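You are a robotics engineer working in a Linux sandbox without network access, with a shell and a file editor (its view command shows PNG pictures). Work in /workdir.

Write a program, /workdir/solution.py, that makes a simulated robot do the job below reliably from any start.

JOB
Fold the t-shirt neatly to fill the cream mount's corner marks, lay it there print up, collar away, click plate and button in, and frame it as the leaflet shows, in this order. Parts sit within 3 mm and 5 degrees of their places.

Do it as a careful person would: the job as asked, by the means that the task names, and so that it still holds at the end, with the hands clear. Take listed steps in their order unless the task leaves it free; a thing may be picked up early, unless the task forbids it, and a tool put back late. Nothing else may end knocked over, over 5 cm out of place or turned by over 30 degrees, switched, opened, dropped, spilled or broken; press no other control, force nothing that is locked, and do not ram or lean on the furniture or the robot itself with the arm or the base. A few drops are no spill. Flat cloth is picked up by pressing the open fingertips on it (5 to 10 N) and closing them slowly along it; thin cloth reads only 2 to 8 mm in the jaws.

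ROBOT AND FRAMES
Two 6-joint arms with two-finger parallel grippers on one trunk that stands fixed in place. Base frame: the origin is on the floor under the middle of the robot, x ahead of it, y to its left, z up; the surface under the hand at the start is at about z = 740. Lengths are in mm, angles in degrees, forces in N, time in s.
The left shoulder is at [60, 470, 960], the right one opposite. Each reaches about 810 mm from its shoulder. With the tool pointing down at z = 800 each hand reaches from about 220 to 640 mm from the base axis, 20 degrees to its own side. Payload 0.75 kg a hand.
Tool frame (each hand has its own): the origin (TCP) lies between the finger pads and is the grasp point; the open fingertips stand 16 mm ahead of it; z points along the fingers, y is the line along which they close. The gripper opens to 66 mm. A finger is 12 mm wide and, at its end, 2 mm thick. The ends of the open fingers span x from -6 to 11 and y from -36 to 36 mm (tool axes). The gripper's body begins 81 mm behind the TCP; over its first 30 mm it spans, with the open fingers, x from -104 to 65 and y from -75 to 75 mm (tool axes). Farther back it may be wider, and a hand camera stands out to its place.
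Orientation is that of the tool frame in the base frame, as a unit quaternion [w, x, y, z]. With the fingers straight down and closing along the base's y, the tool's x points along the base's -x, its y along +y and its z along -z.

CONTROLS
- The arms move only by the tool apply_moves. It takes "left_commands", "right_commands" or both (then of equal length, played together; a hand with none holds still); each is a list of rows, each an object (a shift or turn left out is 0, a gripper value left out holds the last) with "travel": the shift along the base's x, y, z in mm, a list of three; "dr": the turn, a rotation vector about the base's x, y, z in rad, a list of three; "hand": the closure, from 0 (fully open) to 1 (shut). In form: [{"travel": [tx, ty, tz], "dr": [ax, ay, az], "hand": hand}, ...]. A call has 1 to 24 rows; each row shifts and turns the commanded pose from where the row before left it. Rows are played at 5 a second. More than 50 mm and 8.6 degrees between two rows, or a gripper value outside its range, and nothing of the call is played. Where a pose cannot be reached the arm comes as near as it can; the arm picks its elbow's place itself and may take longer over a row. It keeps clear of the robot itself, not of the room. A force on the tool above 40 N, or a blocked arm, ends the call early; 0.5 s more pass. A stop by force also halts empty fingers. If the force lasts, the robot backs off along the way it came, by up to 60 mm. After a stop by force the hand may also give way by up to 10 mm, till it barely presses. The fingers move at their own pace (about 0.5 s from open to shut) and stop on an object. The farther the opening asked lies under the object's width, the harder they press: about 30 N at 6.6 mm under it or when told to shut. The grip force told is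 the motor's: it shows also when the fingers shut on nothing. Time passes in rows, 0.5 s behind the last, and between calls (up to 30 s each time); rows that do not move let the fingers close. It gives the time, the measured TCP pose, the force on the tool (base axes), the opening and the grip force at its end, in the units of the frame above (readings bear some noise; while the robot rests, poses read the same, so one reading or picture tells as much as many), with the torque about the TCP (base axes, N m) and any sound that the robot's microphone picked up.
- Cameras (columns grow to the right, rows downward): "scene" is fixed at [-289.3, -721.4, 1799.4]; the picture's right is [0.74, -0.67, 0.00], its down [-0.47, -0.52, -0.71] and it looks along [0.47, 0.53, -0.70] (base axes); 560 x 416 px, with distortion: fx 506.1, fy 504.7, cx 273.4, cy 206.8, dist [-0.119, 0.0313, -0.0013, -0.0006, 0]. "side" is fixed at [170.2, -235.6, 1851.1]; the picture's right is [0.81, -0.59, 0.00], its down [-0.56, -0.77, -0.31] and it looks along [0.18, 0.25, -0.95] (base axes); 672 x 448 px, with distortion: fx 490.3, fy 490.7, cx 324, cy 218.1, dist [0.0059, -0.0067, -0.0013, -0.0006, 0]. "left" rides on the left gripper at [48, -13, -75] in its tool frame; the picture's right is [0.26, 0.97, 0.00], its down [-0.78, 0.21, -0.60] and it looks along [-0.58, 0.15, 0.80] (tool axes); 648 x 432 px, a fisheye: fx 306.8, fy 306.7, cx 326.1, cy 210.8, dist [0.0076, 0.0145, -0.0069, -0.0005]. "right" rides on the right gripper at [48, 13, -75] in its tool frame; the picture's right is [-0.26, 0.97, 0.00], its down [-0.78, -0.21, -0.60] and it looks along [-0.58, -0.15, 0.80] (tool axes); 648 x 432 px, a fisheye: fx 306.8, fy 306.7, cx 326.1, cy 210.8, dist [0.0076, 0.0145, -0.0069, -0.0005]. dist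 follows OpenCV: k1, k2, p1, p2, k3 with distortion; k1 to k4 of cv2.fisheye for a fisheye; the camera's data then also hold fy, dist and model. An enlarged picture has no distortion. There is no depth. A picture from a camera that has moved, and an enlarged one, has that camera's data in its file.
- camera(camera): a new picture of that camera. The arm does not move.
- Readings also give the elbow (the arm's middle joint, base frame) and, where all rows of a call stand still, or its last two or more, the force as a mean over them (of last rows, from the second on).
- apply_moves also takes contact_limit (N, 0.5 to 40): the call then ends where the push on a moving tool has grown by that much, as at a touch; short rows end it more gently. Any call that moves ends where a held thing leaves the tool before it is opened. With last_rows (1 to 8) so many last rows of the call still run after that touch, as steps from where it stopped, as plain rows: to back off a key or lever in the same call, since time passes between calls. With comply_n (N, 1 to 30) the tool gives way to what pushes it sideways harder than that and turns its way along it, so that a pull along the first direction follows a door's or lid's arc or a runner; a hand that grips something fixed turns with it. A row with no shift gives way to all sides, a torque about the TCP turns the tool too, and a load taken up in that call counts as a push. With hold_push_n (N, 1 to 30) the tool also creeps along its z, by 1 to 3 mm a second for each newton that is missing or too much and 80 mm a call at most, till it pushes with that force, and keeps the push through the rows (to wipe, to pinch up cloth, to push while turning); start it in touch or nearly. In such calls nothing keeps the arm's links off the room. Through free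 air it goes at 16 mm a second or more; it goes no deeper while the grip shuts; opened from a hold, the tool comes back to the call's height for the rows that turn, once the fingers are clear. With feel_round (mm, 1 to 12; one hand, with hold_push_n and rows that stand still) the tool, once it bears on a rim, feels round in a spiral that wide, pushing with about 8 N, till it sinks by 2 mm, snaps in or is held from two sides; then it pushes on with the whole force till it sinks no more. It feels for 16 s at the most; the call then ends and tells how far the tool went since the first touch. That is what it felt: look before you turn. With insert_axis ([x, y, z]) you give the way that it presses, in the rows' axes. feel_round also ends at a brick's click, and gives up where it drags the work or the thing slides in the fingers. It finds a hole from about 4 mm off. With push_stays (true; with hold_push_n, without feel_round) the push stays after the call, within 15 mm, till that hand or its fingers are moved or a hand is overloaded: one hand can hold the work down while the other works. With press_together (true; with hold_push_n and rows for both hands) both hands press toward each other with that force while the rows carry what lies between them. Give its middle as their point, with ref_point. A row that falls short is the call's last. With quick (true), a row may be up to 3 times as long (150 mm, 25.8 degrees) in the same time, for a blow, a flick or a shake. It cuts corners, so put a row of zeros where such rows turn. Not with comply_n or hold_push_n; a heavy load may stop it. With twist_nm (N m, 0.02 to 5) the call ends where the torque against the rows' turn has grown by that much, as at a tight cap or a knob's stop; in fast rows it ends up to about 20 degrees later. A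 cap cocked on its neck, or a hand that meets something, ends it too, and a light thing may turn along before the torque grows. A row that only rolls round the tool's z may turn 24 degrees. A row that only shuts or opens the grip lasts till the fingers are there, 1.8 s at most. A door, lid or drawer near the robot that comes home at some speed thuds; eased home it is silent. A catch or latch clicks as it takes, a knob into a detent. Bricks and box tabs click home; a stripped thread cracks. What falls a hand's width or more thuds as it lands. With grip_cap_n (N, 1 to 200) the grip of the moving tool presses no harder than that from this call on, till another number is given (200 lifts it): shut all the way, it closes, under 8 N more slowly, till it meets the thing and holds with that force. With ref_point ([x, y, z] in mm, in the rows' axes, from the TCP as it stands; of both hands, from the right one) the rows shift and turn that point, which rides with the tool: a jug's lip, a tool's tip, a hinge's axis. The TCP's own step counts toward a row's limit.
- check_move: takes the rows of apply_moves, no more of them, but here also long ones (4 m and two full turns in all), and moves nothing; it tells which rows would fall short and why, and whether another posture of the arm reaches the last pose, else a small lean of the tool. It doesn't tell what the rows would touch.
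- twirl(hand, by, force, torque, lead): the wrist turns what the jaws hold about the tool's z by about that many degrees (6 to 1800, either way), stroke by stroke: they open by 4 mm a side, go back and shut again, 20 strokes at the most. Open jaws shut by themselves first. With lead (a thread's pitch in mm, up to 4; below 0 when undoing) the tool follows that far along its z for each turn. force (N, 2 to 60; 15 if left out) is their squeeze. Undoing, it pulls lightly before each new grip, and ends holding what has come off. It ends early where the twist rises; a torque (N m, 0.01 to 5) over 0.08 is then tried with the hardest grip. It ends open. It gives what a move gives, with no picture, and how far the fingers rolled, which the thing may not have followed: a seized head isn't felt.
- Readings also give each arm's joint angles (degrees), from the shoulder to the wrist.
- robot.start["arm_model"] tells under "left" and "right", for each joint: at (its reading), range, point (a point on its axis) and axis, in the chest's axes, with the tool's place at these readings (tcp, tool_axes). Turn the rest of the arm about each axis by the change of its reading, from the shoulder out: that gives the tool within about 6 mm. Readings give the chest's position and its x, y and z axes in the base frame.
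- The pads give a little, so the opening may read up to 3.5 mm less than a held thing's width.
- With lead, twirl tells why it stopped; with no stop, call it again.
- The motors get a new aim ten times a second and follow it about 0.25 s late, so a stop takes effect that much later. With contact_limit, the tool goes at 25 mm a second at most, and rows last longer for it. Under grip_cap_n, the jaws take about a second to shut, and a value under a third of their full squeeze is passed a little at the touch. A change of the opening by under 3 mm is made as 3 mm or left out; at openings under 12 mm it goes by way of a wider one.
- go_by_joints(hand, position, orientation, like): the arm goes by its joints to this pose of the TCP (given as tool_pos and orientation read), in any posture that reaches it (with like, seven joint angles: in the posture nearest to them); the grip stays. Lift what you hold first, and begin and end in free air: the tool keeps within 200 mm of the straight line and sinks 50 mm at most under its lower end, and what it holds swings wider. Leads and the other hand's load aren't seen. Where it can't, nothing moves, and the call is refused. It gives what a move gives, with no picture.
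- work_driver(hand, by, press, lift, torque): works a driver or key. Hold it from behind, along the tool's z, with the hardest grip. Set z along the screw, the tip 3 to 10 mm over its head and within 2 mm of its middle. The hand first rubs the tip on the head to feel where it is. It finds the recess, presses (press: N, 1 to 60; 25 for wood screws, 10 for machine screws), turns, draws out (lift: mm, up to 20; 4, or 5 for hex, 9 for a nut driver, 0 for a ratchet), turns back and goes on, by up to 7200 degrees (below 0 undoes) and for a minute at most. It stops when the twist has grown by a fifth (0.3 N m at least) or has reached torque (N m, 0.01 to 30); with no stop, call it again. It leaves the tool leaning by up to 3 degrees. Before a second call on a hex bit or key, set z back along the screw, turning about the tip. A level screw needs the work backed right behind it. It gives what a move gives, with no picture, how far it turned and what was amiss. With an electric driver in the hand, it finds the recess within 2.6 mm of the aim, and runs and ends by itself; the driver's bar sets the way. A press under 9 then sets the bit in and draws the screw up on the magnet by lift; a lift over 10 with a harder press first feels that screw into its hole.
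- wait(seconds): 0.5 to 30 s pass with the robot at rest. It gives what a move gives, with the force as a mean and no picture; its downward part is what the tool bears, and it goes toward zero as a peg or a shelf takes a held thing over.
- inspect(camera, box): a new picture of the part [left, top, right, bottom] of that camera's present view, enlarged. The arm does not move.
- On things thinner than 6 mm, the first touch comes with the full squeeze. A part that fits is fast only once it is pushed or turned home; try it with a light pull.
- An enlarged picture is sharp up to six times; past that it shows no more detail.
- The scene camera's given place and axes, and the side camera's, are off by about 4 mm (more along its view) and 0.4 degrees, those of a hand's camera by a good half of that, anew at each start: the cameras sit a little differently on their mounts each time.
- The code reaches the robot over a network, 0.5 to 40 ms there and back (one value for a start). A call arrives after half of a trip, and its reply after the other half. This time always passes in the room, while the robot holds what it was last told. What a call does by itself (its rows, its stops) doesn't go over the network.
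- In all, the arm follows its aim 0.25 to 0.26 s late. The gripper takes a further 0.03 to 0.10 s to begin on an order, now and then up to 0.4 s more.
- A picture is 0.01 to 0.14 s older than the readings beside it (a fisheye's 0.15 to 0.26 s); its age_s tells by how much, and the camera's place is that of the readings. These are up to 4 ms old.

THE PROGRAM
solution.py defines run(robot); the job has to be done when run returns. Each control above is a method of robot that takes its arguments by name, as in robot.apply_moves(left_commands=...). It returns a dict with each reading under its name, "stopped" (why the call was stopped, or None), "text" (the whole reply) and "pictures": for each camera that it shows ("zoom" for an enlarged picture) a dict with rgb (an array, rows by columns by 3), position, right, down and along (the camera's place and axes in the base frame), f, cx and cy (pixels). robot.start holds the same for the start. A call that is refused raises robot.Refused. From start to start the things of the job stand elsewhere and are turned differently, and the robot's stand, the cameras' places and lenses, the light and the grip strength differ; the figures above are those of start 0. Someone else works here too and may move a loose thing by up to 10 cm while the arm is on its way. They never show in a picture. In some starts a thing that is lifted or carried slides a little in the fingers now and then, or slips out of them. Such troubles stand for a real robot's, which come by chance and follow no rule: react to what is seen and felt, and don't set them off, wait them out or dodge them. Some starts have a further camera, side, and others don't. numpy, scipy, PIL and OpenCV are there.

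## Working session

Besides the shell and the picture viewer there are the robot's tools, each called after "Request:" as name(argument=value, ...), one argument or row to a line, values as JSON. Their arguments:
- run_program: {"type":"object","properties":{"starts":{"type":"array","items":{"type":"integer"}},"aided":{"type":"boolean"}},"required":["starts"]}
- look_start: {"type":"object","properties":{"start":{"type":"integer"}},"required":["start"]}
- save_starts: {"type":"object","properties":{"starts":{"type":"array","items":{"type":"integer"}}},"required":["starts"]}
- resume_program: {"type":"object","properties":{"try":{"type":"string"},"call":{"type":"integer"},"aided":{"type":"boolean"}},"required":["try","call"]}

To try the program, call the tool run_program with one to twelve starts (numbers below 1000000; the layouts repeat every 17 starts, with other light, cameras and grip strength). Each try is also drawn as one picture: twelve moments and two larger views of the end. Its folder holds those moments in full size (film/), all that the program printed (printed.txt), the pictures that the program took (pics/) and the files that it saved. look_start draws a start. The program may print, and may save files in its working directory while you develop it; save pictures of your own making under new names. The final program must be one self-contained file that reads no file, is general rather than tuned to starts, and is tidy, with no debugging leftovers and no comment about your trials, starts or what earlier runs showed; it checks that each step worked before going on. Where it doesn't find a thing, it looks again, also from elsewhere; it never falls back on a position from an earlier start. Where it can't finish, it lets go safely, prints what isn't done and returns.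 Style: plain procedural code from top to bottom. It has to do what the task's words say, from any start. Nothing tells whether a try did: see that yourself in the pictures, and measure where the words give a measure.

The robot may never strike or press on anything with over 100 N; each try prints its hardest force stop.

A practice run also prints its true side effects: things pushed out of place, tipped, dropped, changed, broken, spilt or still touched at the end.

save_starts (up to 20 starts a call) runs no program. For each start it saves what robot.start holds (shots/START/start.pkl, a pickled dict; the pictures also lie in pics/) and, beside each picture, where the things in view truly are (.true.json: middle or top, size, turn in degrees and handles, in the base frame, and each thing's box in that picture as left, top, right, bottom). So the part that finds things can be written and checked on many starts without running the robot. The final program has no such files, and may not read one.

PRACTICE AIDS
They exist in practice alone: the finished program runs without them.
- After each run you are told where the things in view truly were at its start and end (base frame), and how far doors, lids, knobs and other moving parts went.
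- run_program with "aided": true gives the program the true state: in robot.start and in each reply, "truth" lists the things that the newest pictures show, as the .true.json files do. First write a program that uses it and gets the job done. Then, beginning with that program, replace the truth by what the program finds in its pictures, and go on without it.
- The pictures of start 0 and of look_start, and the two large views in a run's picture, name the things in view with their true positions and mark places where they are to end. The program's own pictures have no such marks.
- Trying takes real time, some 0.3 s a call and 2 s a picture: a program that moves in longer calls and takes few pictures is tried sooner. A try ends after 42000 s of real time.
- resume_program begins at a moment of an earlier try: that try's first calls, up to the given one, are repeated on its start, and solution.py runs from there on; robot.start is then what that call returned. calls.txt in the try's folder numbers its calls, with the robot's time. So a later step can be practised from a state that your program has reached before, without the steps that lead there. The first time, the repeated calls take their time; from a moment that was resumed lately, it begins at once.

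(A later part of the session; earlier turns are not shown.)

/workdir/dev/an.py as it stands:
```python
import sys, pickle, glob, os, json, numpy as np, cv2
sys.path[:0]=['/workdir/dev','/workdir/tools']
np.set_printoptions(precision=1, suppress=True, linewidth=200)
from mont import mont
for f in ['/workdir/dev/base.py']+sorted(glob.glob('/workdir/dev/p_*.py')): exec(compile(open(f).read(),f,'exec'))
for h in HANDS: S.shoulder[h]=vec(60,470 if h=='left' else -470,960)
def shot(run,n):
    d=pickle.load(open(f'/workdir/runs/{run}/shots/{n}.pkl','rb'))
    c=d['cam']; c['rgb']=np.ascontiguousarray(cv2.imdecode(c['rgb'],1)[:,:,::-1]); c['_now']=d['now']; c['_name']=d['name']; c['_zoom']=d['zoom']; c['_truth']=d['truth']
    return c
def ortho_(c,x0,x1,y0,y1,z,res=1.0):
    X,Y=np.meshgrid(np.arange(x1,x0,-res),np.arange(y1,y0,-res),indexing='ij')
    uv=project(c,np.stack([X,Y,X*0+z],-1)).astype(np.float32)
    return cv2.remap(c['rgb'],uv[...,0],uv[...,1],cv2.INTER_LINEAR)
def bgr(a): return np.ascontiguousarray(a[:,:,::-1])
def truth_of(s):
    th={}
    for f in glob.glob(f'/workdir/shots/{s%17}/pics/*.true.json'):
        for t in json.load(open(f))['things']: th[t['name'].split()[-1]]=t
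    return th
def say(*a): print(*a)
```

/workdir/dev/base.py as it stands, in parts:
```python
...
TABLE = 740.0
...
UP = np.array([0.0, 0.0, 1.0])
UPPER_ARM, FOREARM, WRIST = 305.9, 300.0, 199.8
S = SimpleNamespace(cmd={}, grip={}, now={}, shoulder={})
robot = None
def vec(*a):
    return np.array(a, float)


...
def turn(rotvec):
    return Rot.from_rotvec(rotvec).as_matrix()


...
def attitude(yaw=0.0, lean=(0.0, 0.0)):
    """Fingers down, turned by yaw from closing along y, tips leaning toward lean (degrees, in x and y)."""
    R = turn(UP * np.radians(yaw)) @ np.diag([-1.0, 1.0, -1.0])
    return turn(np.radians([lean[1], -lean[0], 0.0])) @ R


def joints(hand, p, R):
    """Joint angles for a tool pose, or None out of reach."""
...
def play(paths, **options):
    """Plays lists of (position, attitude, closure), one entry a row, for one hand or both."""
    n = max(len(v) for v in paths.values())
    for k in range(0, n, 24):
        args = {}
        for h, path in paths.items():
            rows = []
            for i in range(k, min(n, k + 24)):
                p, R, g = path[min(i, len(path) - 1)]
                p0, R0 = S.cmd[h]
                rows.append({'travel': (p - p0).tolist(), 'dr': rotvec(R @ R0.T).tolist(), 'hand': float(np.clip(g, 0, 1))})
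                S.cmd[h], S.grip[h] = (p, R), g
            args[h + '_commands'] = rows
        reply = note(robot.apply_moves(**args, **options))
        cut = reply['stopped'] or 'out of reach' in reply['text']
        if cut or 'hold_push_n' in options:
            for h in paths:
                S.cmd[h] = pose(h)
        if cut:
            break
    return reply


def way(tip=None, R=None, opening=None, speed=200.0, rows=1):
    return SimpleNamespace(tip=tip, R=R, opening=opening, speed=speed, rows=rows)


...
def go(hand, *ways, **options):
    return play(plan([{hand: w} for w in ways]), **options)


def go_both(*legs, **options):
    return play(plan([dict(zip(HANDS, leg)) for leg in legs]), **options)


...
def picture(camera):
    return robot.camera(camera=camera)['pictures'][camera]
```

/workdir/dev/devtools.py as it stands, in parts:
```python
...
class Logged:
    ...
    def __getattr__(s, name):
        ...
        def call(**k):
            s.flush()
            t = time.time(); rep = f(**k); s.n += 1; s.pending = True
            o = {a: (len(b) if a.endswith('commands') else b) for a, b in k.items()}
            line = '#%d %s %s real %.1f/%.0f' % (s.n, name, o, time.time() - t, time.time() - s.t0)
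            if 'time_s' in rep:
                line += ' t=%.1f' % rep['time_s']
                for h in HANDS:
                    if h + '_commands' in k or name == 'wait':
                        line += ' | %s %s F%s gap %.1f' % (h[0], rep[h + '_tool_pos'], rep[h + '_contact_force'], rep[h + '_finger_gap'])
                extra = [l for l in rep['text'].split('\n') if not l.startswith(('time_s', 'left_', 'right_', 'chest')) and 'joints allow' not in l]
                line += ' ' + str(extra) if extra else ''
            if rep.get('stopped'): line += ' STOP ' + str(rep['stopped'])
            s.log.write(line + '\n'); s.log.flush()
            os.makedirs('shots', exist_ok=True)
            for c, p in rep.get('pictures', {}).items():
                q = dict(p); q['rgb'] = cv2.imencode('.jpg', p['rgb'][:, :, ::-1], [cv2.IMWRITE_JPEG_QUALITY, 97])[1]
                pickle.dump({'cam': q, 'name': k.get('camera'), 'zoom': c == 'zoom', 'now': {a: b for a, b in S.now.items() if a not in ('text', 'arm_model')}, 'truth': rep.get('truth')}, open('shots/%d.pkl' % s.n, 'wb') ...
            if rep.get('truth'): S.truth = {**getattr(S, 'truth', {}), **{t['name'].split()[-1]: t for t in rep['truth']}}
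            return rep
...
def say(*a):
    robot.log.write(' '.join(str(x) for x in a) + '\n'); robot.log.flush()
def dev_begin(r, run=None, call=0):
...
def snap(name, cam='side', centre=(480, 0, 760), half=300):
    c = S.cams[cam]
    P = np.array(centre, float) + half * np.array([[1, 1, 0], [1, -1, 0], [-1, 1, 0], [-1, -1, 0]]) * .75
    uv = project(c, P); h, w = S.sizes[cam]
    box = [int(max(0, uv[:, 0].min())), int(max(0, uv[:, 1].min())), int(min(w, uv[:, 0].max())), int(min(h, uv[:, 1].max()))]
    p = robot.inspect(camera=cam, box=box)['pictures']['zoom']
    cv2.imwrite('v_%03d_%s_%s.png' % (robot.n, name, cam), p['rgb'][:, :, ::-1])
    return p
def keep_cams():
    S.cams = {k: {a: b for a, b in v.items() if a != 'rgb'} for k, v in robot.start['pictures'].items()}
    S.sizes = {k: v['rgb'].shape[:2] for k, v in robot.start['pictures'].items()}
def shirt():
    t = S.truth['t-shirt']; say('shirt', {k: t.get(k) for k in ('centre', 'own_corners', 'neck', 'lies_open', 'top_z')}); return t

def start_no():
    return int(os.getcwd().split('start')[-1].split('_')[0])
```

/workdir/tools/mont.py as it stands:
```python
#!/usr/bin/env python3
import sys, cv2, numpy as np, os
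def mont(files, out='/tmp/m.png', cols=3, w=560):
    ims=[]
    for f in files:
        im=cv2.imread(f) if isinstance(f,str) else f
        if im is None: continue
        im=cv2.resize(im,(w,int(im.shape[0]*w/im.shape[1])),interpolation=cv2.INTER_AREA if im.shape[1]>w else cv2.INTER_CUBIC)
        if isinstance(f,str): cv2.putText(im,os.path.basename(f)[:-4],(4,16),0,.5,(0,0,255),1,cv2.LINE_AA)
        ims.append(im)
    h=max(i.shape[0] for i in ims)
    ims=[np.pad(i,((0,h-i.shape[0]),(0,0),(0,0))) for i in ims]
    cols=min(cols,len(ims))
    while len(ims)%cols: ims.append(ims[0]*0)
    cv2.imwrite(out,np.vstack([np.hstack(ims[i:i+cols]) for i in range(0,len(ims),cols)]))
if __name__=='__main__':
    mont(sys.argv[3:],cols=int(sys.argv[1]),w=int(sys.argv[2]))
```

```bash
cd /workdir; cat > /tmp/jfit.py <<'E'
exec(open('/workdir/dev/an.py').read())
from scipy.optimize import least_squares
out=pickle.load(open('/tmp/pnp.pkl','rb'))
def axes(h,p,R):
    q=np.radians(joints(h,p,R)); s=S.shoulder[h]; A=turn(UP*q[0]); y=A[:,1]
    up=q[1]+np.radians(11.3); e=s+UPPER_ARM*(A@vec(np.sin(up),0,np.cos(up))); w=p-WRIST*R[:,2]
    F=A@turn([0,q[1]+q[2],0]); y5=F@turn(UP*q[3])[:,1]
    return [(s,UP),(s,y),(e,y),(w,F[:,2]),(w,y5),(w,R[:,2])]
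def J(h,p,R):
    return np.array([np.r_[np.cross(a,p-o),a] for o,a in axes(h,p,R)]).T
for s in [1,18,52,86,103,120,137,154,171,188]:
    rows=[o for o in out if o[0]==s and o[2]=='right' and np.linalg.norm(o[6])<25 and o[8]>44]
    A=[];b=[]
    for (_,n,h,p,R,x,dp,e,k,nh,q,F) in rows:
        Jm=J(h,p,R)*np.pi/180
        C=np.zeros((6,6)); C[:3,:3]=R; C[3:,3:]=R*np.pi/180
        W=np.r_[1,1,1,[57.3*3]*3][:,None]
        A.append(W*np.c_[Jm,C]); b.append(W[:,0]*np.r_[dp,x[3:]])
    A=np.vstack(A); b=np.concatenate(b); P=np.diag(np.r_[[.3]*6,[.3]*3,[3]*3])
    o=least_squares(lambda z:np.r_[A@z-b,P@z],np.zeros(12),loss='soft_l1'); r=(A@o.x-b).reshape(-1,6)
    print(s,len(rows),'dq',o.x[:6].round(2).tolist(),'cam',o.x[6:],'rms',np.sqrt((r**2).mean(0))/[1,1,1,3,3,3])
    if s==18: print(np.c_[[o[1] for o in rows],r/[1,1,1,3,3,3]])
    for (_,n,h,p,R,x,dp,e,k,nh,q,F) in [o for o in out if o[0]==s and o[1]==62]: print('    left',dp,np.degrees(R.T@x[3:]))
E
python3 /tmp/jfit.py
```

```text
1 17 dq [-0.18, -0.88, 1.4, -0.68, -1.62, 2.5] cam [ 2.   2.2 -3.5  0.3  0.2  0. ] rms [2.2 1.  1.1 0.3 0.4 0.2]
    left [-0.8 -7.6  2.2] [-1.5 -0.4  1.7]
18 19 dq [-0.2, -0.82, 1.38, -0.67, -1.42, 2.46] cam [ 5.1  2.2 -8.6  0.2 -0.2  0. ] rms [2.2 1.4 1.1 0.4 0.5 0.2]
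[[21.  -1.7 -0.4 -2.8  0.2 -0.6  0.1]
 [23.  -0.5 -0.1 -1.4 -0.  -0.2 -0. ]
 [25.  -0.7 -0.3  0.4  0.1 -0.2  0. ]
 [27.   0.7 -1.4  1.1  0.1 -0.  -0.1]
 [29.   0.4 -0.7 -1.9 -0.  -0.  -0.1]
 [31.   1.7 -1.   0.3  0.1 -0.  -0.1]
 [33.  -2.1  3.2 -0.4 -0.9 -0.5 -0.2]
 [35.   1.2  0.9  1.1 -0.3  0.4  0.2]
 [37.  -0.6 -1.2  0.6  0.3 -0.3  0.1]
 [39.  -3.1 -0.9 -0.   0.3 -0.5  0.2]
 [41.   1.7  0.6 -0.6 -0.5  0.6 -0.4]
 [43.   0.3  3.4 -0.5 -1.2  0.9 -0.2]
 [45.  -1.1  0.2 -0.  -0.1 -0.1 -0.4]
 [47.   3.9  1.  -0.3 -0.4  0.5 -0. ]
 [49.  -0.3  2.   0.2  0.7  0.1 -0.1]
 [51.   4.5  2.1  1.2 -0.2  0.3 -0.3]
 [53.   5.  -0.4  0.5  0.   1.3  0.6]
 [55.   1.6 -0.   1.1 -0.2  0.5 -0.1]
 [57.  -0.8 -0.3 -0.8  0.1 -0.2 -0.1]]
    left [-0.8 -7.9  6.3] [-1.9 -0.6  1.7]
52 16 dq [-0.23, -1.0, 1.61, -0.61, -1.62, 2.49] cam [ 0.   1.3 -5.8  0.3 -0.1  0. ] rms [2.7 1.  1.1 0.4 0.6 0.3]
    left [-0.6 -5.2  2.9] [-1.6 -0.5  1.9]
86 18 dq [-0.27, -0.74, 1.37, -0.59, -1.55, 2.45] cam [ 0.6  2.1 -4.9  0.5  0.   0. ] rms [2.1 1.1 1.1 0.4 0.6 0.3]
    left [-2.4 -4.7  2.7] [-1.6 -0.5  1.5]
103 18 dq [-0.31, -0.93, 1.54, -0.59, -1.6, 2.27] cam [ 2.4  0.8 -6.8  0.1 -0.1  0. ] rms [2.4 1.5 1.  0.5 0.5 0.3]
    left [-3.8 -4.7  4.7] [-1.4 -0.6  1.6]
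120 18 dq [-0.2, -0.8, 1.42, -0.7, -1.56, 2.67] cam [ 2.9  1.9 -6.2  0.4  0.   0. ] rms [2.3 1.2 1.  0.4 0.4 0.2]
    left [-0.7 -4.5  4.8] [-1.6 -0.2  1.7]
137 18 dq [-0.25, -0.87, 1.45, -0.61, -1.66, 2.49] cam [-2.1  1.3 -0.5  0.2 -0.1  0. ] rms [2.5 0.9 1.3 0.3 0.6 0.3]
    left [-5.  -1.7  6.8] [-1.1 -0.5  1.6]
154 19 dq [-0.3, -0.85, 1.3, -0.49, -1.38, 2.65] cam [-0.2 -0.2 -4.8 -0.1  0.   0. ] rms [2.3 0.9 1.  0.3 0.6 0.3]
    left [-3.4 -4.7  4.4] [-1.3 -0.4  1.4]
171 19 dq [-0.27, -0.86, 1.35, -0.57, -1.53, 2.18] cam [-0.4 -0.8 -2.9  0.2 -0.2  0. ] rms [2.6 1.2 1.1 0.4 0.6 0.3]
    left [-4.1 -3.3  2.4] [-1.4 -0.2  1.6]
188 17 dq [-0.17, -0.99, 1.61, -0.66, -1.69, 2.45] cam [ 0.1  4.5 -4.6  0.2 -0.1  0. ] rms [2.1 1.3 1.2 0.4 0.5 0.2]
    left [-2.5 -3.4  6.8] [-1.6 -0.6  1.7]
```

```bash
cd /workdir; python3 - <<'E'
s=open('/workdir/dev/devtools.py').read()
s+='''
def layout_truth():
    th = {}
    for f in glob.glob('/workdir/shots/%d/pics/*.true.json' % (start_no() % 17)):
        for t in json.load(open(f))['things']: th[t['name'].split()[-1]] = t
    S.truth = {**th, **getattr(S, 'truth', {})}
'''
open('/workdir/dev/devtools.py','w').write(s)
E
tools/b <<'E'
def pinch(h,P,R,opening=36):
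    P=vec(P[0],P[1],TABLE)
    go(h,way(P+[0,0,70],R,opening),way(P+[0,0,15]),way(P+[0,0,-5],speed=70),way(P+[0,0,-6],opening=0,rows=4),way(P+[0,0,-5]),way(P+[0,0,30]))
def run(r):
    dev_begin(r); keep_cams(); layout_truth(); t=shirt()
    v=start_no()//17
    go_both((way([250,520,1020],attitude(0)),way([300,-330,1020],attitude(0))))
    if v>=8:
        F=S.truth['frame']; c=np.array(F['centre']); a=np.radians(F['yaw']); ex=vec(np.cos(a),np.sin(a),0); ey=np.cross(UP,ex)
        if ex[1]<0: ex=-ex
        if ey[0]>0: ey=-ey
        P=c+ex*103.5 if v!=10 else c+ey*143.5
        n=ex if v!=10 else ey
        yaw=(np.degrees(np.arctan2(n[1],n[0]))-90+90)%180-90
        P[2]=788-(36 if v!=9 else 22)
        go('left',way(P+[0,0,100],attitude(yaw),45),way(P,speed=100),way(rows=1)); picture('left')
        go('left',way(opening=0)); picture('left'); robot.wait(seconds=.5)
        go('left',way(P+[0,0,90],speed=60)); robot.wait(seconds=1); say(S.truth['frame']); picture('left'); snap('fr','scene',c,250)
        go('left',way(P+[-100,-100,160],speed=150),way(P+[-100,-100,160],attitude(yaw-30))); robot.wait(seconds=3); say(S.truth['frame']); picture('left'); snap('fr','scene',c+[-100,-100,100],250)
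        return
    B=np.array(t['own_corners'][1])+[8,8,0]
    pinch('right',B,attitude(0))
    if v<5:
        yaw=[0,180,0,0,45][v]; R=attitude(yaw,(0,0)); x=430
        go('right',way([x,60,1000]),way([x,120,1185],R),way(rows=3)); shirt(); snap('hang','scene',[x,100,950],300); snap('hang','side',[x,100,950],300)
        if v==2: go('right',way([x,190,1150]),way([x,100,1000]),way([x,-200,775]))
        elif v==3: go('right',way([x,190,1150]),way([x,100,1000]),way([x,-60,880]))
        else: go('right',way([x,150,1130]),way([x,-200,775]))
    elif v==5: go('right',way([400,-50,800]),way([400,-230,790]))
    elif v==6: go('right',way([350,-20,900]),way([300,-230,850]))
    elif v==7: go('right',way([450,0,900]),way([520,-260,800]))
    shirt(); snap('laid','side',[450,0,750],300)
E
```

```text
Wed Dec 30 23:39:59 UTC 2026
```

Request:
run_program(
  starts=[1,18,35,52,69,86,103,120,137,154,171],
  aided=true,
)

```text
start 1: the program ran to its end; ended at 26 s after 7 calls; force stops 0; side effects: baby tee is still touched; picture: runs/009_start1/film.png
truly, at the start (base frame, mm): yellow baby t-shirt middle [513.0, 73.0, 763.0], its own corners (two of the hem, then the upper outer ends) [[569.0, 24.0, 775.0], [417.0, 22.0, 742.0], [499.0, 168.0, 741.0], [588.0, 41.0, 767.0]], the middle of its top edge [579.0, 28.0, 742.0], 25% lying open; open box frame middle [546.0, 376.0, 764.0], turned -80.0 degrees; keepsake plate middle [593.0, -114.0, 748.0], turned -100.0 degrees; keepsake button middle [363.0, -365.0, 748.0], turned 170.0 degrees; peg holder middle [333.0, -253.0, 744.0], turned -90.0 degrees
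truly, at the end (base frame, mm): yellow baby t-shirt middle [418.0, 3.0, 756.0], its own corners (two of the hem, then the upper outer ends) [[385.0, -38.0, 749.0], [416.0, -195.0, 772.0], [432.0, 47.0, 784.0], [478.0, 81.0, 741.0]], the middle of its top edge [365.0, 125.0, 752.0], 38% lying open; open box frame middle [546.0, 376.0, 764.0], turned -80.0 degrees; keepsake plate middle [593.0, -114.0, 748.0], turned -100.0 degrees; keepsake button middle [363.0, -365.0, 748.0], turned 170.0 degrees; peg holder middle [333.0, -253.0, 744.0], turned -90.0 degrees; leaflet middle [815.0, -32.0, 873.0], turned -99.0 degrees

start 18: the program ran to its end; ended at 22 s after 8 calls; force stops 0; side effects: baby tee is still touched; picture: runs/009_start18/film.png
truly, at the start (base frame, mm): yellow baby t-shirt middle [513.0, 73.0, 763.0], its own corners (two of the hem, then the upper outer ends) [[569.0, 24.0, 775.0], [417.0, 23.0, 742.0], [499.0, 169.0, 741.0], [588.0, 41.0, 767.0]], the middle of its top edge [579.0, 28.0, 742.0], 25% lying open; open box frame middle [546.0, 377.0, 764.0], turned -80.0 degrees; keepsake plate middle [593.0, -114.0, 748.0], turned -100.0 degrees; keepsake button middle [363.0, -364.0, 748.0], turned 170.0 degrees; peg holder middle [333.0, -252.0, 744.0], turned -90.0 degrees
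truly, at the end (base frame, mm): yellow baby t-shirt middle [408.0, 78.0, 788.0], its own corners (two of the hem, then the upper outer ends) [[480.0, 72.0, 750.0], [424.0, -31.0, 956.0], [379.0, 81.0, 758.0], [438.0, 165.0, 741.0]], the middle of its top edge [416.0, 93.0, 742.0], 25% lying open; open box frame middle [546.0, 377.0, 764.0], turned -80.0 degrees; keepsake plate middle [593.0, -114.0, 748.0], turned -100.0 degrees; keepsake button middle [363.0, -364.0, 748.0], turned 170.0 degrees; peg holder middle [333.0, -252.0, 744.0], turned -90.0 degrees; leaflet middle [815.0, -32.0, 873.0], turned -99.0 degrees

start 35: the program ran to its end; ended at 20 s after 7 calls; force stops 0; side effects: baby tee is still touched; picture: runs/009_start35/film.png
truly, at the start (base frame, mm): yellow baby t-shirt middle [513.0, 73.0, 763.0], its own corners (two of the hem, then the upper outer ends) [[569.0, 24.0, 775.0], [417.0, 22.0, 742.0], [499.0, 168.0, 741.0], [588.0, 41.0, 767.0]], the middle of its top edge [579.0, 28.0, 742.0], 25% lying open; open box frame middle [546.0, 376.0, 764.0], turned -80.0 degrees; keepsake plate middle [593.0, -114.0, 748.0], turned -100.0 degrees; keepsake button middle [363.0, -365.0, 748.0], turned 170.0 degrees
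truly, at the end (base frame, mm): yellow baby t-shirt middle [440.0, 136.0, 792.0], its own corners (two of the hem, then the upper outer ends) [[390.0, 198.0, 780.0], [420.0, 88.0, 966.0], [468.0, 78.0, 741.0], [451.0, 146.0, 741.0]], the middle of its top edge [493.0, 206.0, 741.0], 21% lying open; open box frame middle [546.0, 376.0, 764.0], turned -80.0 degrees; keepsake plate middle [593.0, -114.0, 748.0], turned -100.0 degrees; keepsake button middle [363.0, -365.0, 748.0], turned 170.0 degrees; peg holder middle [333.0, -253.0, 744.0], turned -90.0 degrees; leaflet middle [815.0, -32.0, 873.0], turned -99.0 degrees

start 52: the program ran to its end; ended at 19 s after 7 calls; force stops 0; side effects: baby tee is still touched; picture: runs/009_start52/film.png
truly, at the start (base frame, mm): yellow baby t-shirt middle [513.0, 73.0, 763.0], its own corners (two of the hem, then the upper outer ends) [[569.0, 24.0, 775.0], [417.0, 22.0, 742.0], [499.0, 168.0, 741.0], [588.0, 41.0, 767.0]], the middle of its top edge [579.0, 28.0, 742.0], 25% lying open; open box frame middle [546.0, 376.0, 764.0], turned -80.0 degrees; keepsake plate middle [593.0, -114.0, 748.0], turned -100.0 degrees; keepsake button middle [363.0, -365.0, 748.0], turned 170.0 degrees; peg holder middle [333.0, -253.0, 744.0], turned -90.0 degrees
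truly, at the end (base frame, mm): yellow baby t-shirt middle [422.0, 154.0, 796.0], its own corners (two of the hem, then the upper outer ends) [[345.0, 150.0, 751.0], [418.0, 98.0, 970.0], [501.0, 138.0, 742.0], [456.0, 142.0, 741.0]], the middle of its top edge [463.0, 242.0, 783.0], 20% lying open; open box frame middle [546.0, 376.0, 764.0], turned -80.0 degrees; keepsake plate middle [593.0, -114.0, 748.0], turned -100.0 degrees; keepsake button middle [363.0, -365.0, 748.0], turned 170.0 degrees; peg holder middle [333.0, -253.0, 744.0], turned -90.0 degrees; leaflet middle [815.0, -32.0, 873.0], turned -99.0 degrees

start 69: the program ran to its end; ended at 16 s after 7 calls; force stops 0; side effects: baby tee is still touched; picture: runs/009_start69/film.png
truly, at the start (base frame, mm): yellow baby t-shirt middle [513.0, 73.0, 763.0], its own corners (two of the hem, then the upper outer ends) [[569.0, 24.0, 775.0], [417.0, 22.0, 742.0], [499.0, 168.0, 741.0], [588.0, 41.0, 767.0]], the middle of its top edge [579.0, 28.0, 742.0], 25% lying open; open box frame middle [546.0, 376.0, 764.0], turned -80.0 degrees; keepsake plate middle [593.0, -114.0, 748.0], turned -100.0 degrees; keepsake button middle [363.0, -365.0, 748.0], turned 170.0 degrees
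truly, at the end (base frame, mm): yellow baby t-shirt middle [438.0, 92.0, 804.0], its own corners (two of the hem, then the upper outer ends) [[417.0, -7.0, 749.0], [425.0, 28.0, 982.0], [429.0, 139.0, 777.0], [494.0, 146.0, 741.0]], the middle of its top edge [374.0, 185.0, 755.0], 21% lying open; open box frame middle [546.0, 376.0, 764.0], turned -80.0 degrees; keepsake plate middle [593.0, -114.0, 748.0], turned -100.0 degrees; keepsake button middle [363.0, -365.0, 748.0], turned 170.0 degrees; peg holder middle [333.0, -253.0, 744.0], turned -90.0 degrees; leaflet middle [815.0, -32.0, 873.0], turned -99.0 degrees

start 86: the program ran to its end; ended at 15 s after 4 calls; force stops 0; side effects: baby tee is still touched; picture: runs/009_start86/film.png
truly, at the start (base frame, mm): yellow baby t-shirt middle [513.0, 73.0, 763.0], its own corners (two of the hem, then the upper outer ends) [[569.0, 24.0, 775.0], [417.0, 23.0, 742.0], [499.0, 169.0, 741.0], [588.0, 41.0, 767.0]], the middle of its top edge [579.0, 28.0, 742.0], 25% lying open; open box frame middle [546.0, 377.0, 764.0], turned -80.0 degrees; keepsake plate middle [593.0, -114.0, 748.0], turned -100.0 degrees; keepsake button middle [363.0, -364.0, 748.0], turned 170.0 degrees; peg holder middle [333.0, -252.0, 744.0], turned -90.0 degrees
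truly, at the end (base frame, mm): yellow baby t-shirt middle [436.0, -92.0, 763.0], its own corners (two of the hem, then the upper outer ends) [[514.0, -90.0, 769.0], [391.0, -228.0, 785.0], [366.0, -10.0, 742.0], [519.0, -57.0, 768.0]], the middle of its top edge [524.0, -74.0, 743.0], 27% lying open; open box frame middle [546.0, 377.0, 764.0], turned -80.0 degrees; keepsake plate middle [593.0, -114.0, 748.0], turned -100.0 degrees; keepsake button middle [363.0, -364.0, 748.0], turned 170.0 degrees; peg holder middle [333.0, -252.0, 744.0], turned -90.0 degrees

start 103: the program ran to its end; ended at 16 s after 4 calls; force stops 0; side effects: baby tee is still touched; picture: runs/009_start103/film.png
truly, at the start (base frame, mm): yellow baby t-shirt middle [513.0, 73.0, 763.0], its own corners (two of the hem, then the upper outer ends) [[569.0, 24.0, 775.0], [417.0, 23.0, 742.0], [499.0, 169.0, 741.0], [588.0, 41.0, 767.0]], the middle of its top edge [579.0, 28.0, 742.0], 25% lying open; open box frame middle [546.0, 377.0, 764.0], turned -80.0 degrees; keepsake plate middle [593.0, -114.0, 748.0], turned -100.0 degrees; keepsake button middle [363.0, -364.0, 748.0], turned 170.0 degrees; peg holder middle [333.0, -252.0, 744.0], turned -90.0 degrees
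truly, at the end (base frame, mm): yellow baby t-shirt middle [368.0, -99.0, 767.0], its own corners (two of the hem, then the upper outer ends) [[456.0, -89.0, 766.0], [294.0, -225.0, 848.0], [306.0, 3.0, 743.0], [457.0, -59.0, 769.0]], the middle of its top edge [467.0, -73.0, 743.0], 31% lying open; open box frame middle [546.0, 377.0, 764.0], turned -80.0 degrees; keepsake plate middle [593.0, -114.0, 748.0], turned -100.0 degrees; keepsake button middle [363.0, -364.0, 748.0], turned 170.0 degrees; peg holder middle [333.0, -252.0, 744.0], turned -90.0 degrees

start 120: the program ran to its end; ended at 16 s after 4 calls; force stops 0; side effects: baby tee is still touched; picture: runs/009_start120/film.png
truly, at the start (base frame, mm): yellow baby t-shirt middle [513.0, 73.0, 763.0], its own corners (two of the hem, then the upper outer ends) [[569.0, 24.0, 775.0], [417.0, 23.0, 742.0], [499.0, 169.0, 741.0], [588.0, 41.0, 767.0]], the middle of its top edge [579.0, 28.0, 742.0], 25% lying open; open box frame middle [546.0, 377.0, 764.0], turned -80.0 degrees; keepsake plate middle [593.0, -114.0, 748.0], turned -100.0 degrees; keepsake button middle [363.0, -364.0, 748.0], turned 170.0 degrees; peg holder middle [333.0, -252.0, 744.0], turned -90.0 degrees
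truly, at the end (base frame, mm): yellow baby t-shirt middle [508.0, -110.0, 762.0], its own corners (two of the hem, then the upper outer ends) [[573.0, -55.0, 769.0], [513.0, -258.0, 792.0], [401.0, -60.0, 743.0], [560.0, -32.0, 768.0]], the middle of its top edge [573.0, -36.0, 742.0], 30% lying open; open box frame middle [546.0, 377.0, 764.0], turned -80.0 degrees; keepsake plate middle [598.0, -115.0, 747.0], turned -100.0 degrees; keepsake button middle [363.0, -364.0, 748.0], turned 170.0 degrees; peg holder middle [333.0, -252.0, 744.0], turned -90.0 degrees; leaflet middle [815.0, -32.0, 873.0], turned -99.0 degrees

start 137: the program ran to its end; ended at 18 s after 14 calls; force stops 0; side effects: keepsake frame is still touched; picture: runs/009_start137/film.png
truly, at the start (base frame, mm): yellow baby t-shirt middle [513.0, 73.0, 763.0], its own corners (two of the hem, then the upper outer ends) [[569.0, 24.0, 775.0], [417.0, 22.0, 742.0], [499.0, 168.0, 741.0], [588.0, 41.0, 767.0]], the middle of its top edge [579.0, 28.0, 742.0], 25% lying open; open box frame middle [546.0, 376.0, 764.0], turned -80.0 degrees; keepsake plate middle [593.0, -114.0, 748.0], turned -100.0 degrees; keepsake button middle [363.0, -365.0, 748.0], turned 170.0 degrees; peg holder middle [333.0, -253.0, 744.0], turned -90.0 degrees
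truly, at the end (base frame, mm): yellow baby t-shirt middle [513.0, 73.0, 763.0], its own corners (two of the hem, then the upper outer ends) [[569.0, 24.0, 775.0], [417.0, 22.0, 742.0], [499.0, 168.0, 741.0], [588.0, 41.0, 767.0]], the middle of its top edge [579.0, 28.0, 742.0], 25% lying open; open box frame middle [390.0, 280.0, 914.0], turned -111.0 degrees; keepsake plate middle [593.0, -114.0, 748.0], turned -100.0 degrees; keepsake button middle [363.0, -365.0, 748.0], turned 170.0 degrees; peg holder middle [333.0, -253.0, 744.0], turned -90.0 degrees

start 154: the program ran to its end; ended at 19 s after 14 calls; force stops 0; side effects: keepsake frame is still touched; picture: runs/009_start154/film.png
truly, at the start (base frame, mm): yellow baby t-shirt middle [513.0, 73.0, 763.0], its own corners (two of the hem, then the upper outer ends) [[569.0, 24.0, 775.0], [417.0, 23.0, 742.0], [499.0, 169.0, 741.0], [588.0, 41.0, 767.0]], the middle of its top edge [579.0, 28.0, 742.0], 25% lying open; open box frame middle [546.0, 377.0, 764.0], turned -80.0 degrees; keepsake plate middle [593.0, -114.0, 748.0], turned -100.0 degrees; keepsake button middle [363.0, -364.0, 748.0], turned 170.0 degrees; peg holder middle [333.0, -252.0, 744.0], turned -90.0 degrees
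truly, at the end (base frame, mm): yellow baby t-shirt middle [513.0, 73.0, 763.0], its own corners (two of the hem, then the upper outer ends) [[569.0, 24.0, 775.0], [417.0, 23.0, 742.0], [499.0, 169.0, 741.0], [588.0, 41.0, 767.0]], the middle of its top edge [579.0, 28.0, 742.0], 25% lying open; open box frame middle [389.0, 280.0, 914.0], turned -111.0 degrees; keepsake plate middle [593.0, -114.0, 748.0], turned -100.0 degrees; keepsake button middle [363.0, -364.0, 748.0], turned 170.0 degrees; peg holder middle [333.0, -252.0, 744.0], turned -90.0 degrees

start 171: the program ran to its end; ended at 18 s after 14 calls; force stops 0; side effects: keepsake frame is still touched; picture: runs/009_start171/film.png
truly, at the start (base frame, mm): yellow baby t-shirt middle [513.0, 73.0, 763.0], its own corners (two of the hem, then the upper outer ends) [[569.0, 24.0, 775.0], [417.0, 22.0, 742.0], [499.0, 168.0, 741.0], [588.0, 41.0, 767.0]], the middle of its top edge [579.0, 28.0, 742.0], 25% lying open; open box frame middle [546.0, 376.0, 764.0], turned -80.0 degrees; keepsake plate middle [593.0, -114.0, 748.0], turned -100.0 degrees; keepsake button middle [363.0, -365.0, 748.0], turned 170.0 degrees; peg holder middle [333.0, -253.0, 744.0], turned -90.0 degrees
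truly, at the end (base frame, mm): yellow baby t-shirt middle [513.0, 73.0, 763.0], its own corners (two of the hem, then the upper outer ends) [[569.0, 24.0, 775.0], [417.0, 22.0, 742.0], [499.0, 168.0, 741.0], [588.0, 41.0, 767.0]], the middle of its top edge [579.0, 28.0, 742.0], 25% lying open; open box frame middle [433.0, 204.0, 904.0], turned -111.0 degrees; keepsake plate middle [593.0, -114.0, 748.0], turned -100.0 degrees; keepsake button middle [363.0, -365.0, 748.0], turned 170.0 degrees; peg holder middle [333.0, -253.0, 744.0], turned -90.0 degrees
```

```bash
cd /workdir; for s in 1 137 154 171; do d=runs/009_start$s; echo $d; grep -v -e inspect -e camera -e ^shirt $d/log.txt | sed 's/apply_moves//; s/_commands//g' | cut -c1-200; done; tools/mont.py 4 440 $(for s in 1 18 35 52 69 86 103 120; do ls runs/009_start$s/v_*laid*; done) runs/009_start{1,18}/v_*hang* runs/009_start{137,154,171}/v_*fr* 
```

```text
runs/009_start1
#1  {'left': 10, 'right': 10} real 4.9/5 t=2.7 | l [251.9, 518.7, 1042.6] F[5.6, -1.0, 2.2] gap 66.1 | r [299.6, -328.5, 1039.5] F[7.0, 4.5, 4.4] gap 66.1
#2  {'right': 21} real 186.0/191 t=18.6 | r [419.8, 21.9, 778.7] F[-11.7, -16.9, 1.5] gap 2.3
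#3  {'right': 14} real 30.3/221 t=22.0 | r [429.3, 112.1, 1162.7] F[4.7, 6.6, -1.9] gap 2.3
#6  {'right': 15} real 39.6/263 t=26.2 | r [421.1, -212.7, 788.1] F[2.7, 1.0, 2.1] gap 2.3
runs/009_start137
#1  {'left': 11, 'right': 11} real 4.4/4 t=2.8 | l [249.9, 520.0, 1044.2] F[1.4, -0.5, 2.8] gap 65.9 | r [300.5, -328.1, 1038.8] F[6.4, 4.6, 3.8] gap 65.9
#2  {'left': 15} real 6.0/10 t=6.3 | l [526.8, 478.7, 773.4] F[2.2, 0.7, 3.0] gap 44.0
#4  {'left': 1} real 2.2/15 t=7.2 | l [526.7, 478.9, 772.9] F[5.7, -0.4, 3.9] gap 13.6
#6 wait {'seconds': 0.5} real 3.0/19 t=8.3 | l [526.7, 478.9, 772.9] F[4.3, 1.4, 4.3] gap 13.6 | r [300.0, -328.6, 1038.2] F[4.7, 5.1, 2.1] gap 65.9
#7  {'left': 8} real 6.1/25 t=10.4 | l [517.7, 478.5, 841.9] F[-0.7, 0.9, -8.6] gap 13.6
#8 wait {'seconds': 1} real 4.2/30 t=11.9 | l [518.1, 478.6, 842.4] F[1.2, 0.2, -9.0] gap 13.6 | r [299.8, -328.9, 1038.0] F[4.3, 4.3, 1.7] gap 65.9
{'name': 'open box frame', 'centre': [535.0, 376.0, 831.0], 'size': [221.0, 301.0, 48.0], 'yaw': -81.0, 'tilt': 2, 'foot_top_z': [801.0, 862.0]}
#11  {'left': 10} real 7.4/39 t=14.5 | l [425.3, 378.7, 925.0] F[6.1, -1.7, -3.9] gap 13.6
#12 wait {'seconds': 3} real 8.3/47 t=18.0 | l [425.2, 378.8, 925.1] F[6.0, -1.5, -4.3] gap 13.6 | r [299.5, -329.2, 1037.8] F[3.8, 2.7, 1.0] gap 65.9
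{'name': 'open box frame', 'centre': [390.0, 280.0, 914.0], 'size': [221.0, 301.0, 48.0], 'yaw': -111.0, 'tilt': 1, 'foot_top_z': [885.0, 942.0]}
runs/009_start154
#1  {'left': 11, 'right': 11} real 5.4/5 t=2.9 | l [249.8, 517.3, 1042.9] F[0.0, -1.4, 2.2] gap 66.1 | r [301.1, -327.4, 1038.8] F[6.6, 5.3, 3.1] gap 66.1
#2  {'left': 15} real 6.8/12 t=6.5 | l [526.9, 477.9, 786.4] F[2.4, 0.0, 3.0] gap 44.1
#4  {'left': 1} real 2.7/16 t=7.6 | l [526.4, 478.5, 785.2] F[3.9, 0.1, 5.2] gap 13.6
#6 wait {'seconds': 0.5} real 3.2/20 t=8.7 | l [526.4, 478.5, 785.1] F[3.8, -0.3, 5.5] gap 13.6 | r [300.2, -328.3, 1038.4] F[5.1, 4.7, 3.0] gap 66.1
#7  {'left': 8} real 7.1/28 t=10.8 | l [517.9, 478.5, 854.5] F[-0.6, 0.3, -9.3] gap 13.6
#8 wait {'seconds': 1} real 3.9/31 t=12.4 | l [518.2, 478.4, 855.2] F[0.0, -0.2, -9.4] gap 13.6 | r [300.0, -328.6, 1038.2] F[4.0, 4.3, 2.0] gap 66.1
{'name': 'open box frame', 'centre': [535.0, 376.0, 832.0], 'size': [221.0, 301.0, 48.0], 'yaw': -81.0, 'tilt': 2, 'foot_top_z': [800.0, 864.0]}
#11  {'left': 10} real 7.2/40 t=15.0 | l [426.0, 377.8, 937.6] F[10.3, -3.2, -3.5] gap 13.6
#12 wait {'seconds': 3} real 8.2/49 t=18.5 | l [425.0, 378.2, 937.6] F[6.4, -2.3, -5.0] gap 13.6 | r [299.7, -328.7, 1037.8] F[1.8, 2.0, 0.2] gap 66.1
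{'name': 'open box frame', 'centre': [389.0, 280.0, 914.0], 'size': [221.0, 301.0, 48.0], 'yaw': -111.0, 'tilt': 2, 'foot_top_z': [885.0, 943.0]}
runs/009_start171
#1  {'left': 11, 'right': 11} real 4.8/5 t=2.8 | l [248.4, 522.2, 1044.0] F[1.3, 0.0, 3.8] gap 65.9 | r [301.0, -328.9, 1040.0] F[6.9, 5.1, 3.8] gap 65.9
#2  {'left': 16} real 6.2/11 t=6.5 | l [405.5, 353.2, 773.7] F[1.3, 0.0, 2.9] gap 43.9
#4  {'left': 1} real 2.3/16 t=7.5 | l [404.7, 352.8, 773.4] F[4.6, -0.4, 5.1] gap 13.7
#6 wait {'seconds': 0.5} real 2.9/20 t=8.5 | l [404.7, 352.9, 773.4] F[4.1, -0.1, 5.4] gap 13.7 | r [300.1, -329.3, 1039.3] F[5.6, 4.2, 2.9] gap 65.9
#7  {'left': 8} real 6.5/27 t=10.6 | l [394.9, 356.2, 848.9] F[-0.4, 1.7, -9.7] gap 13.7
#8 wait {'seconds': 1} real 3.5/30 t=12.1 | l [395.3, 356.1, 850.3] F[1.9, 0.7, -8.9] gap 13.7 | r [299.9, -329.6, 1039.1] F[3.4, 4.2, 2.1] gap 65.9
{'name': 'open box frame', 'centre': [536.0, 377.0, 831.0], 'size': [221.0, 301.0, 48.0], 'yaw': -81.0, 'tilt': 4, 'foot_top_z': [797.0, 866.0]}
#11  {'left': 10} real 7.5/40 t=14.7 | l [298.5, 257.2, 923.0] F[-2.9, 3.7, -7.3] gap 13.7
#12 wait {'seconds': 3} real 8.0/48 t=18.2 | l [299.1, 256.6, 923.7] F[-1.5, 1.3, -6.6] gap 13.7 | r [299.7, -330.0, 1039.0] F[3.5, 3.2, 1.0] gap 65.9
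{'name': 'open box frame', 'centre': [433.0, 204.0, 904.0], 'size': [221.0, 301.0, 48.0], 'yaw': -111.0, 'tilt': 4, 'foot_top_z': [870.0, 938.0]}
```

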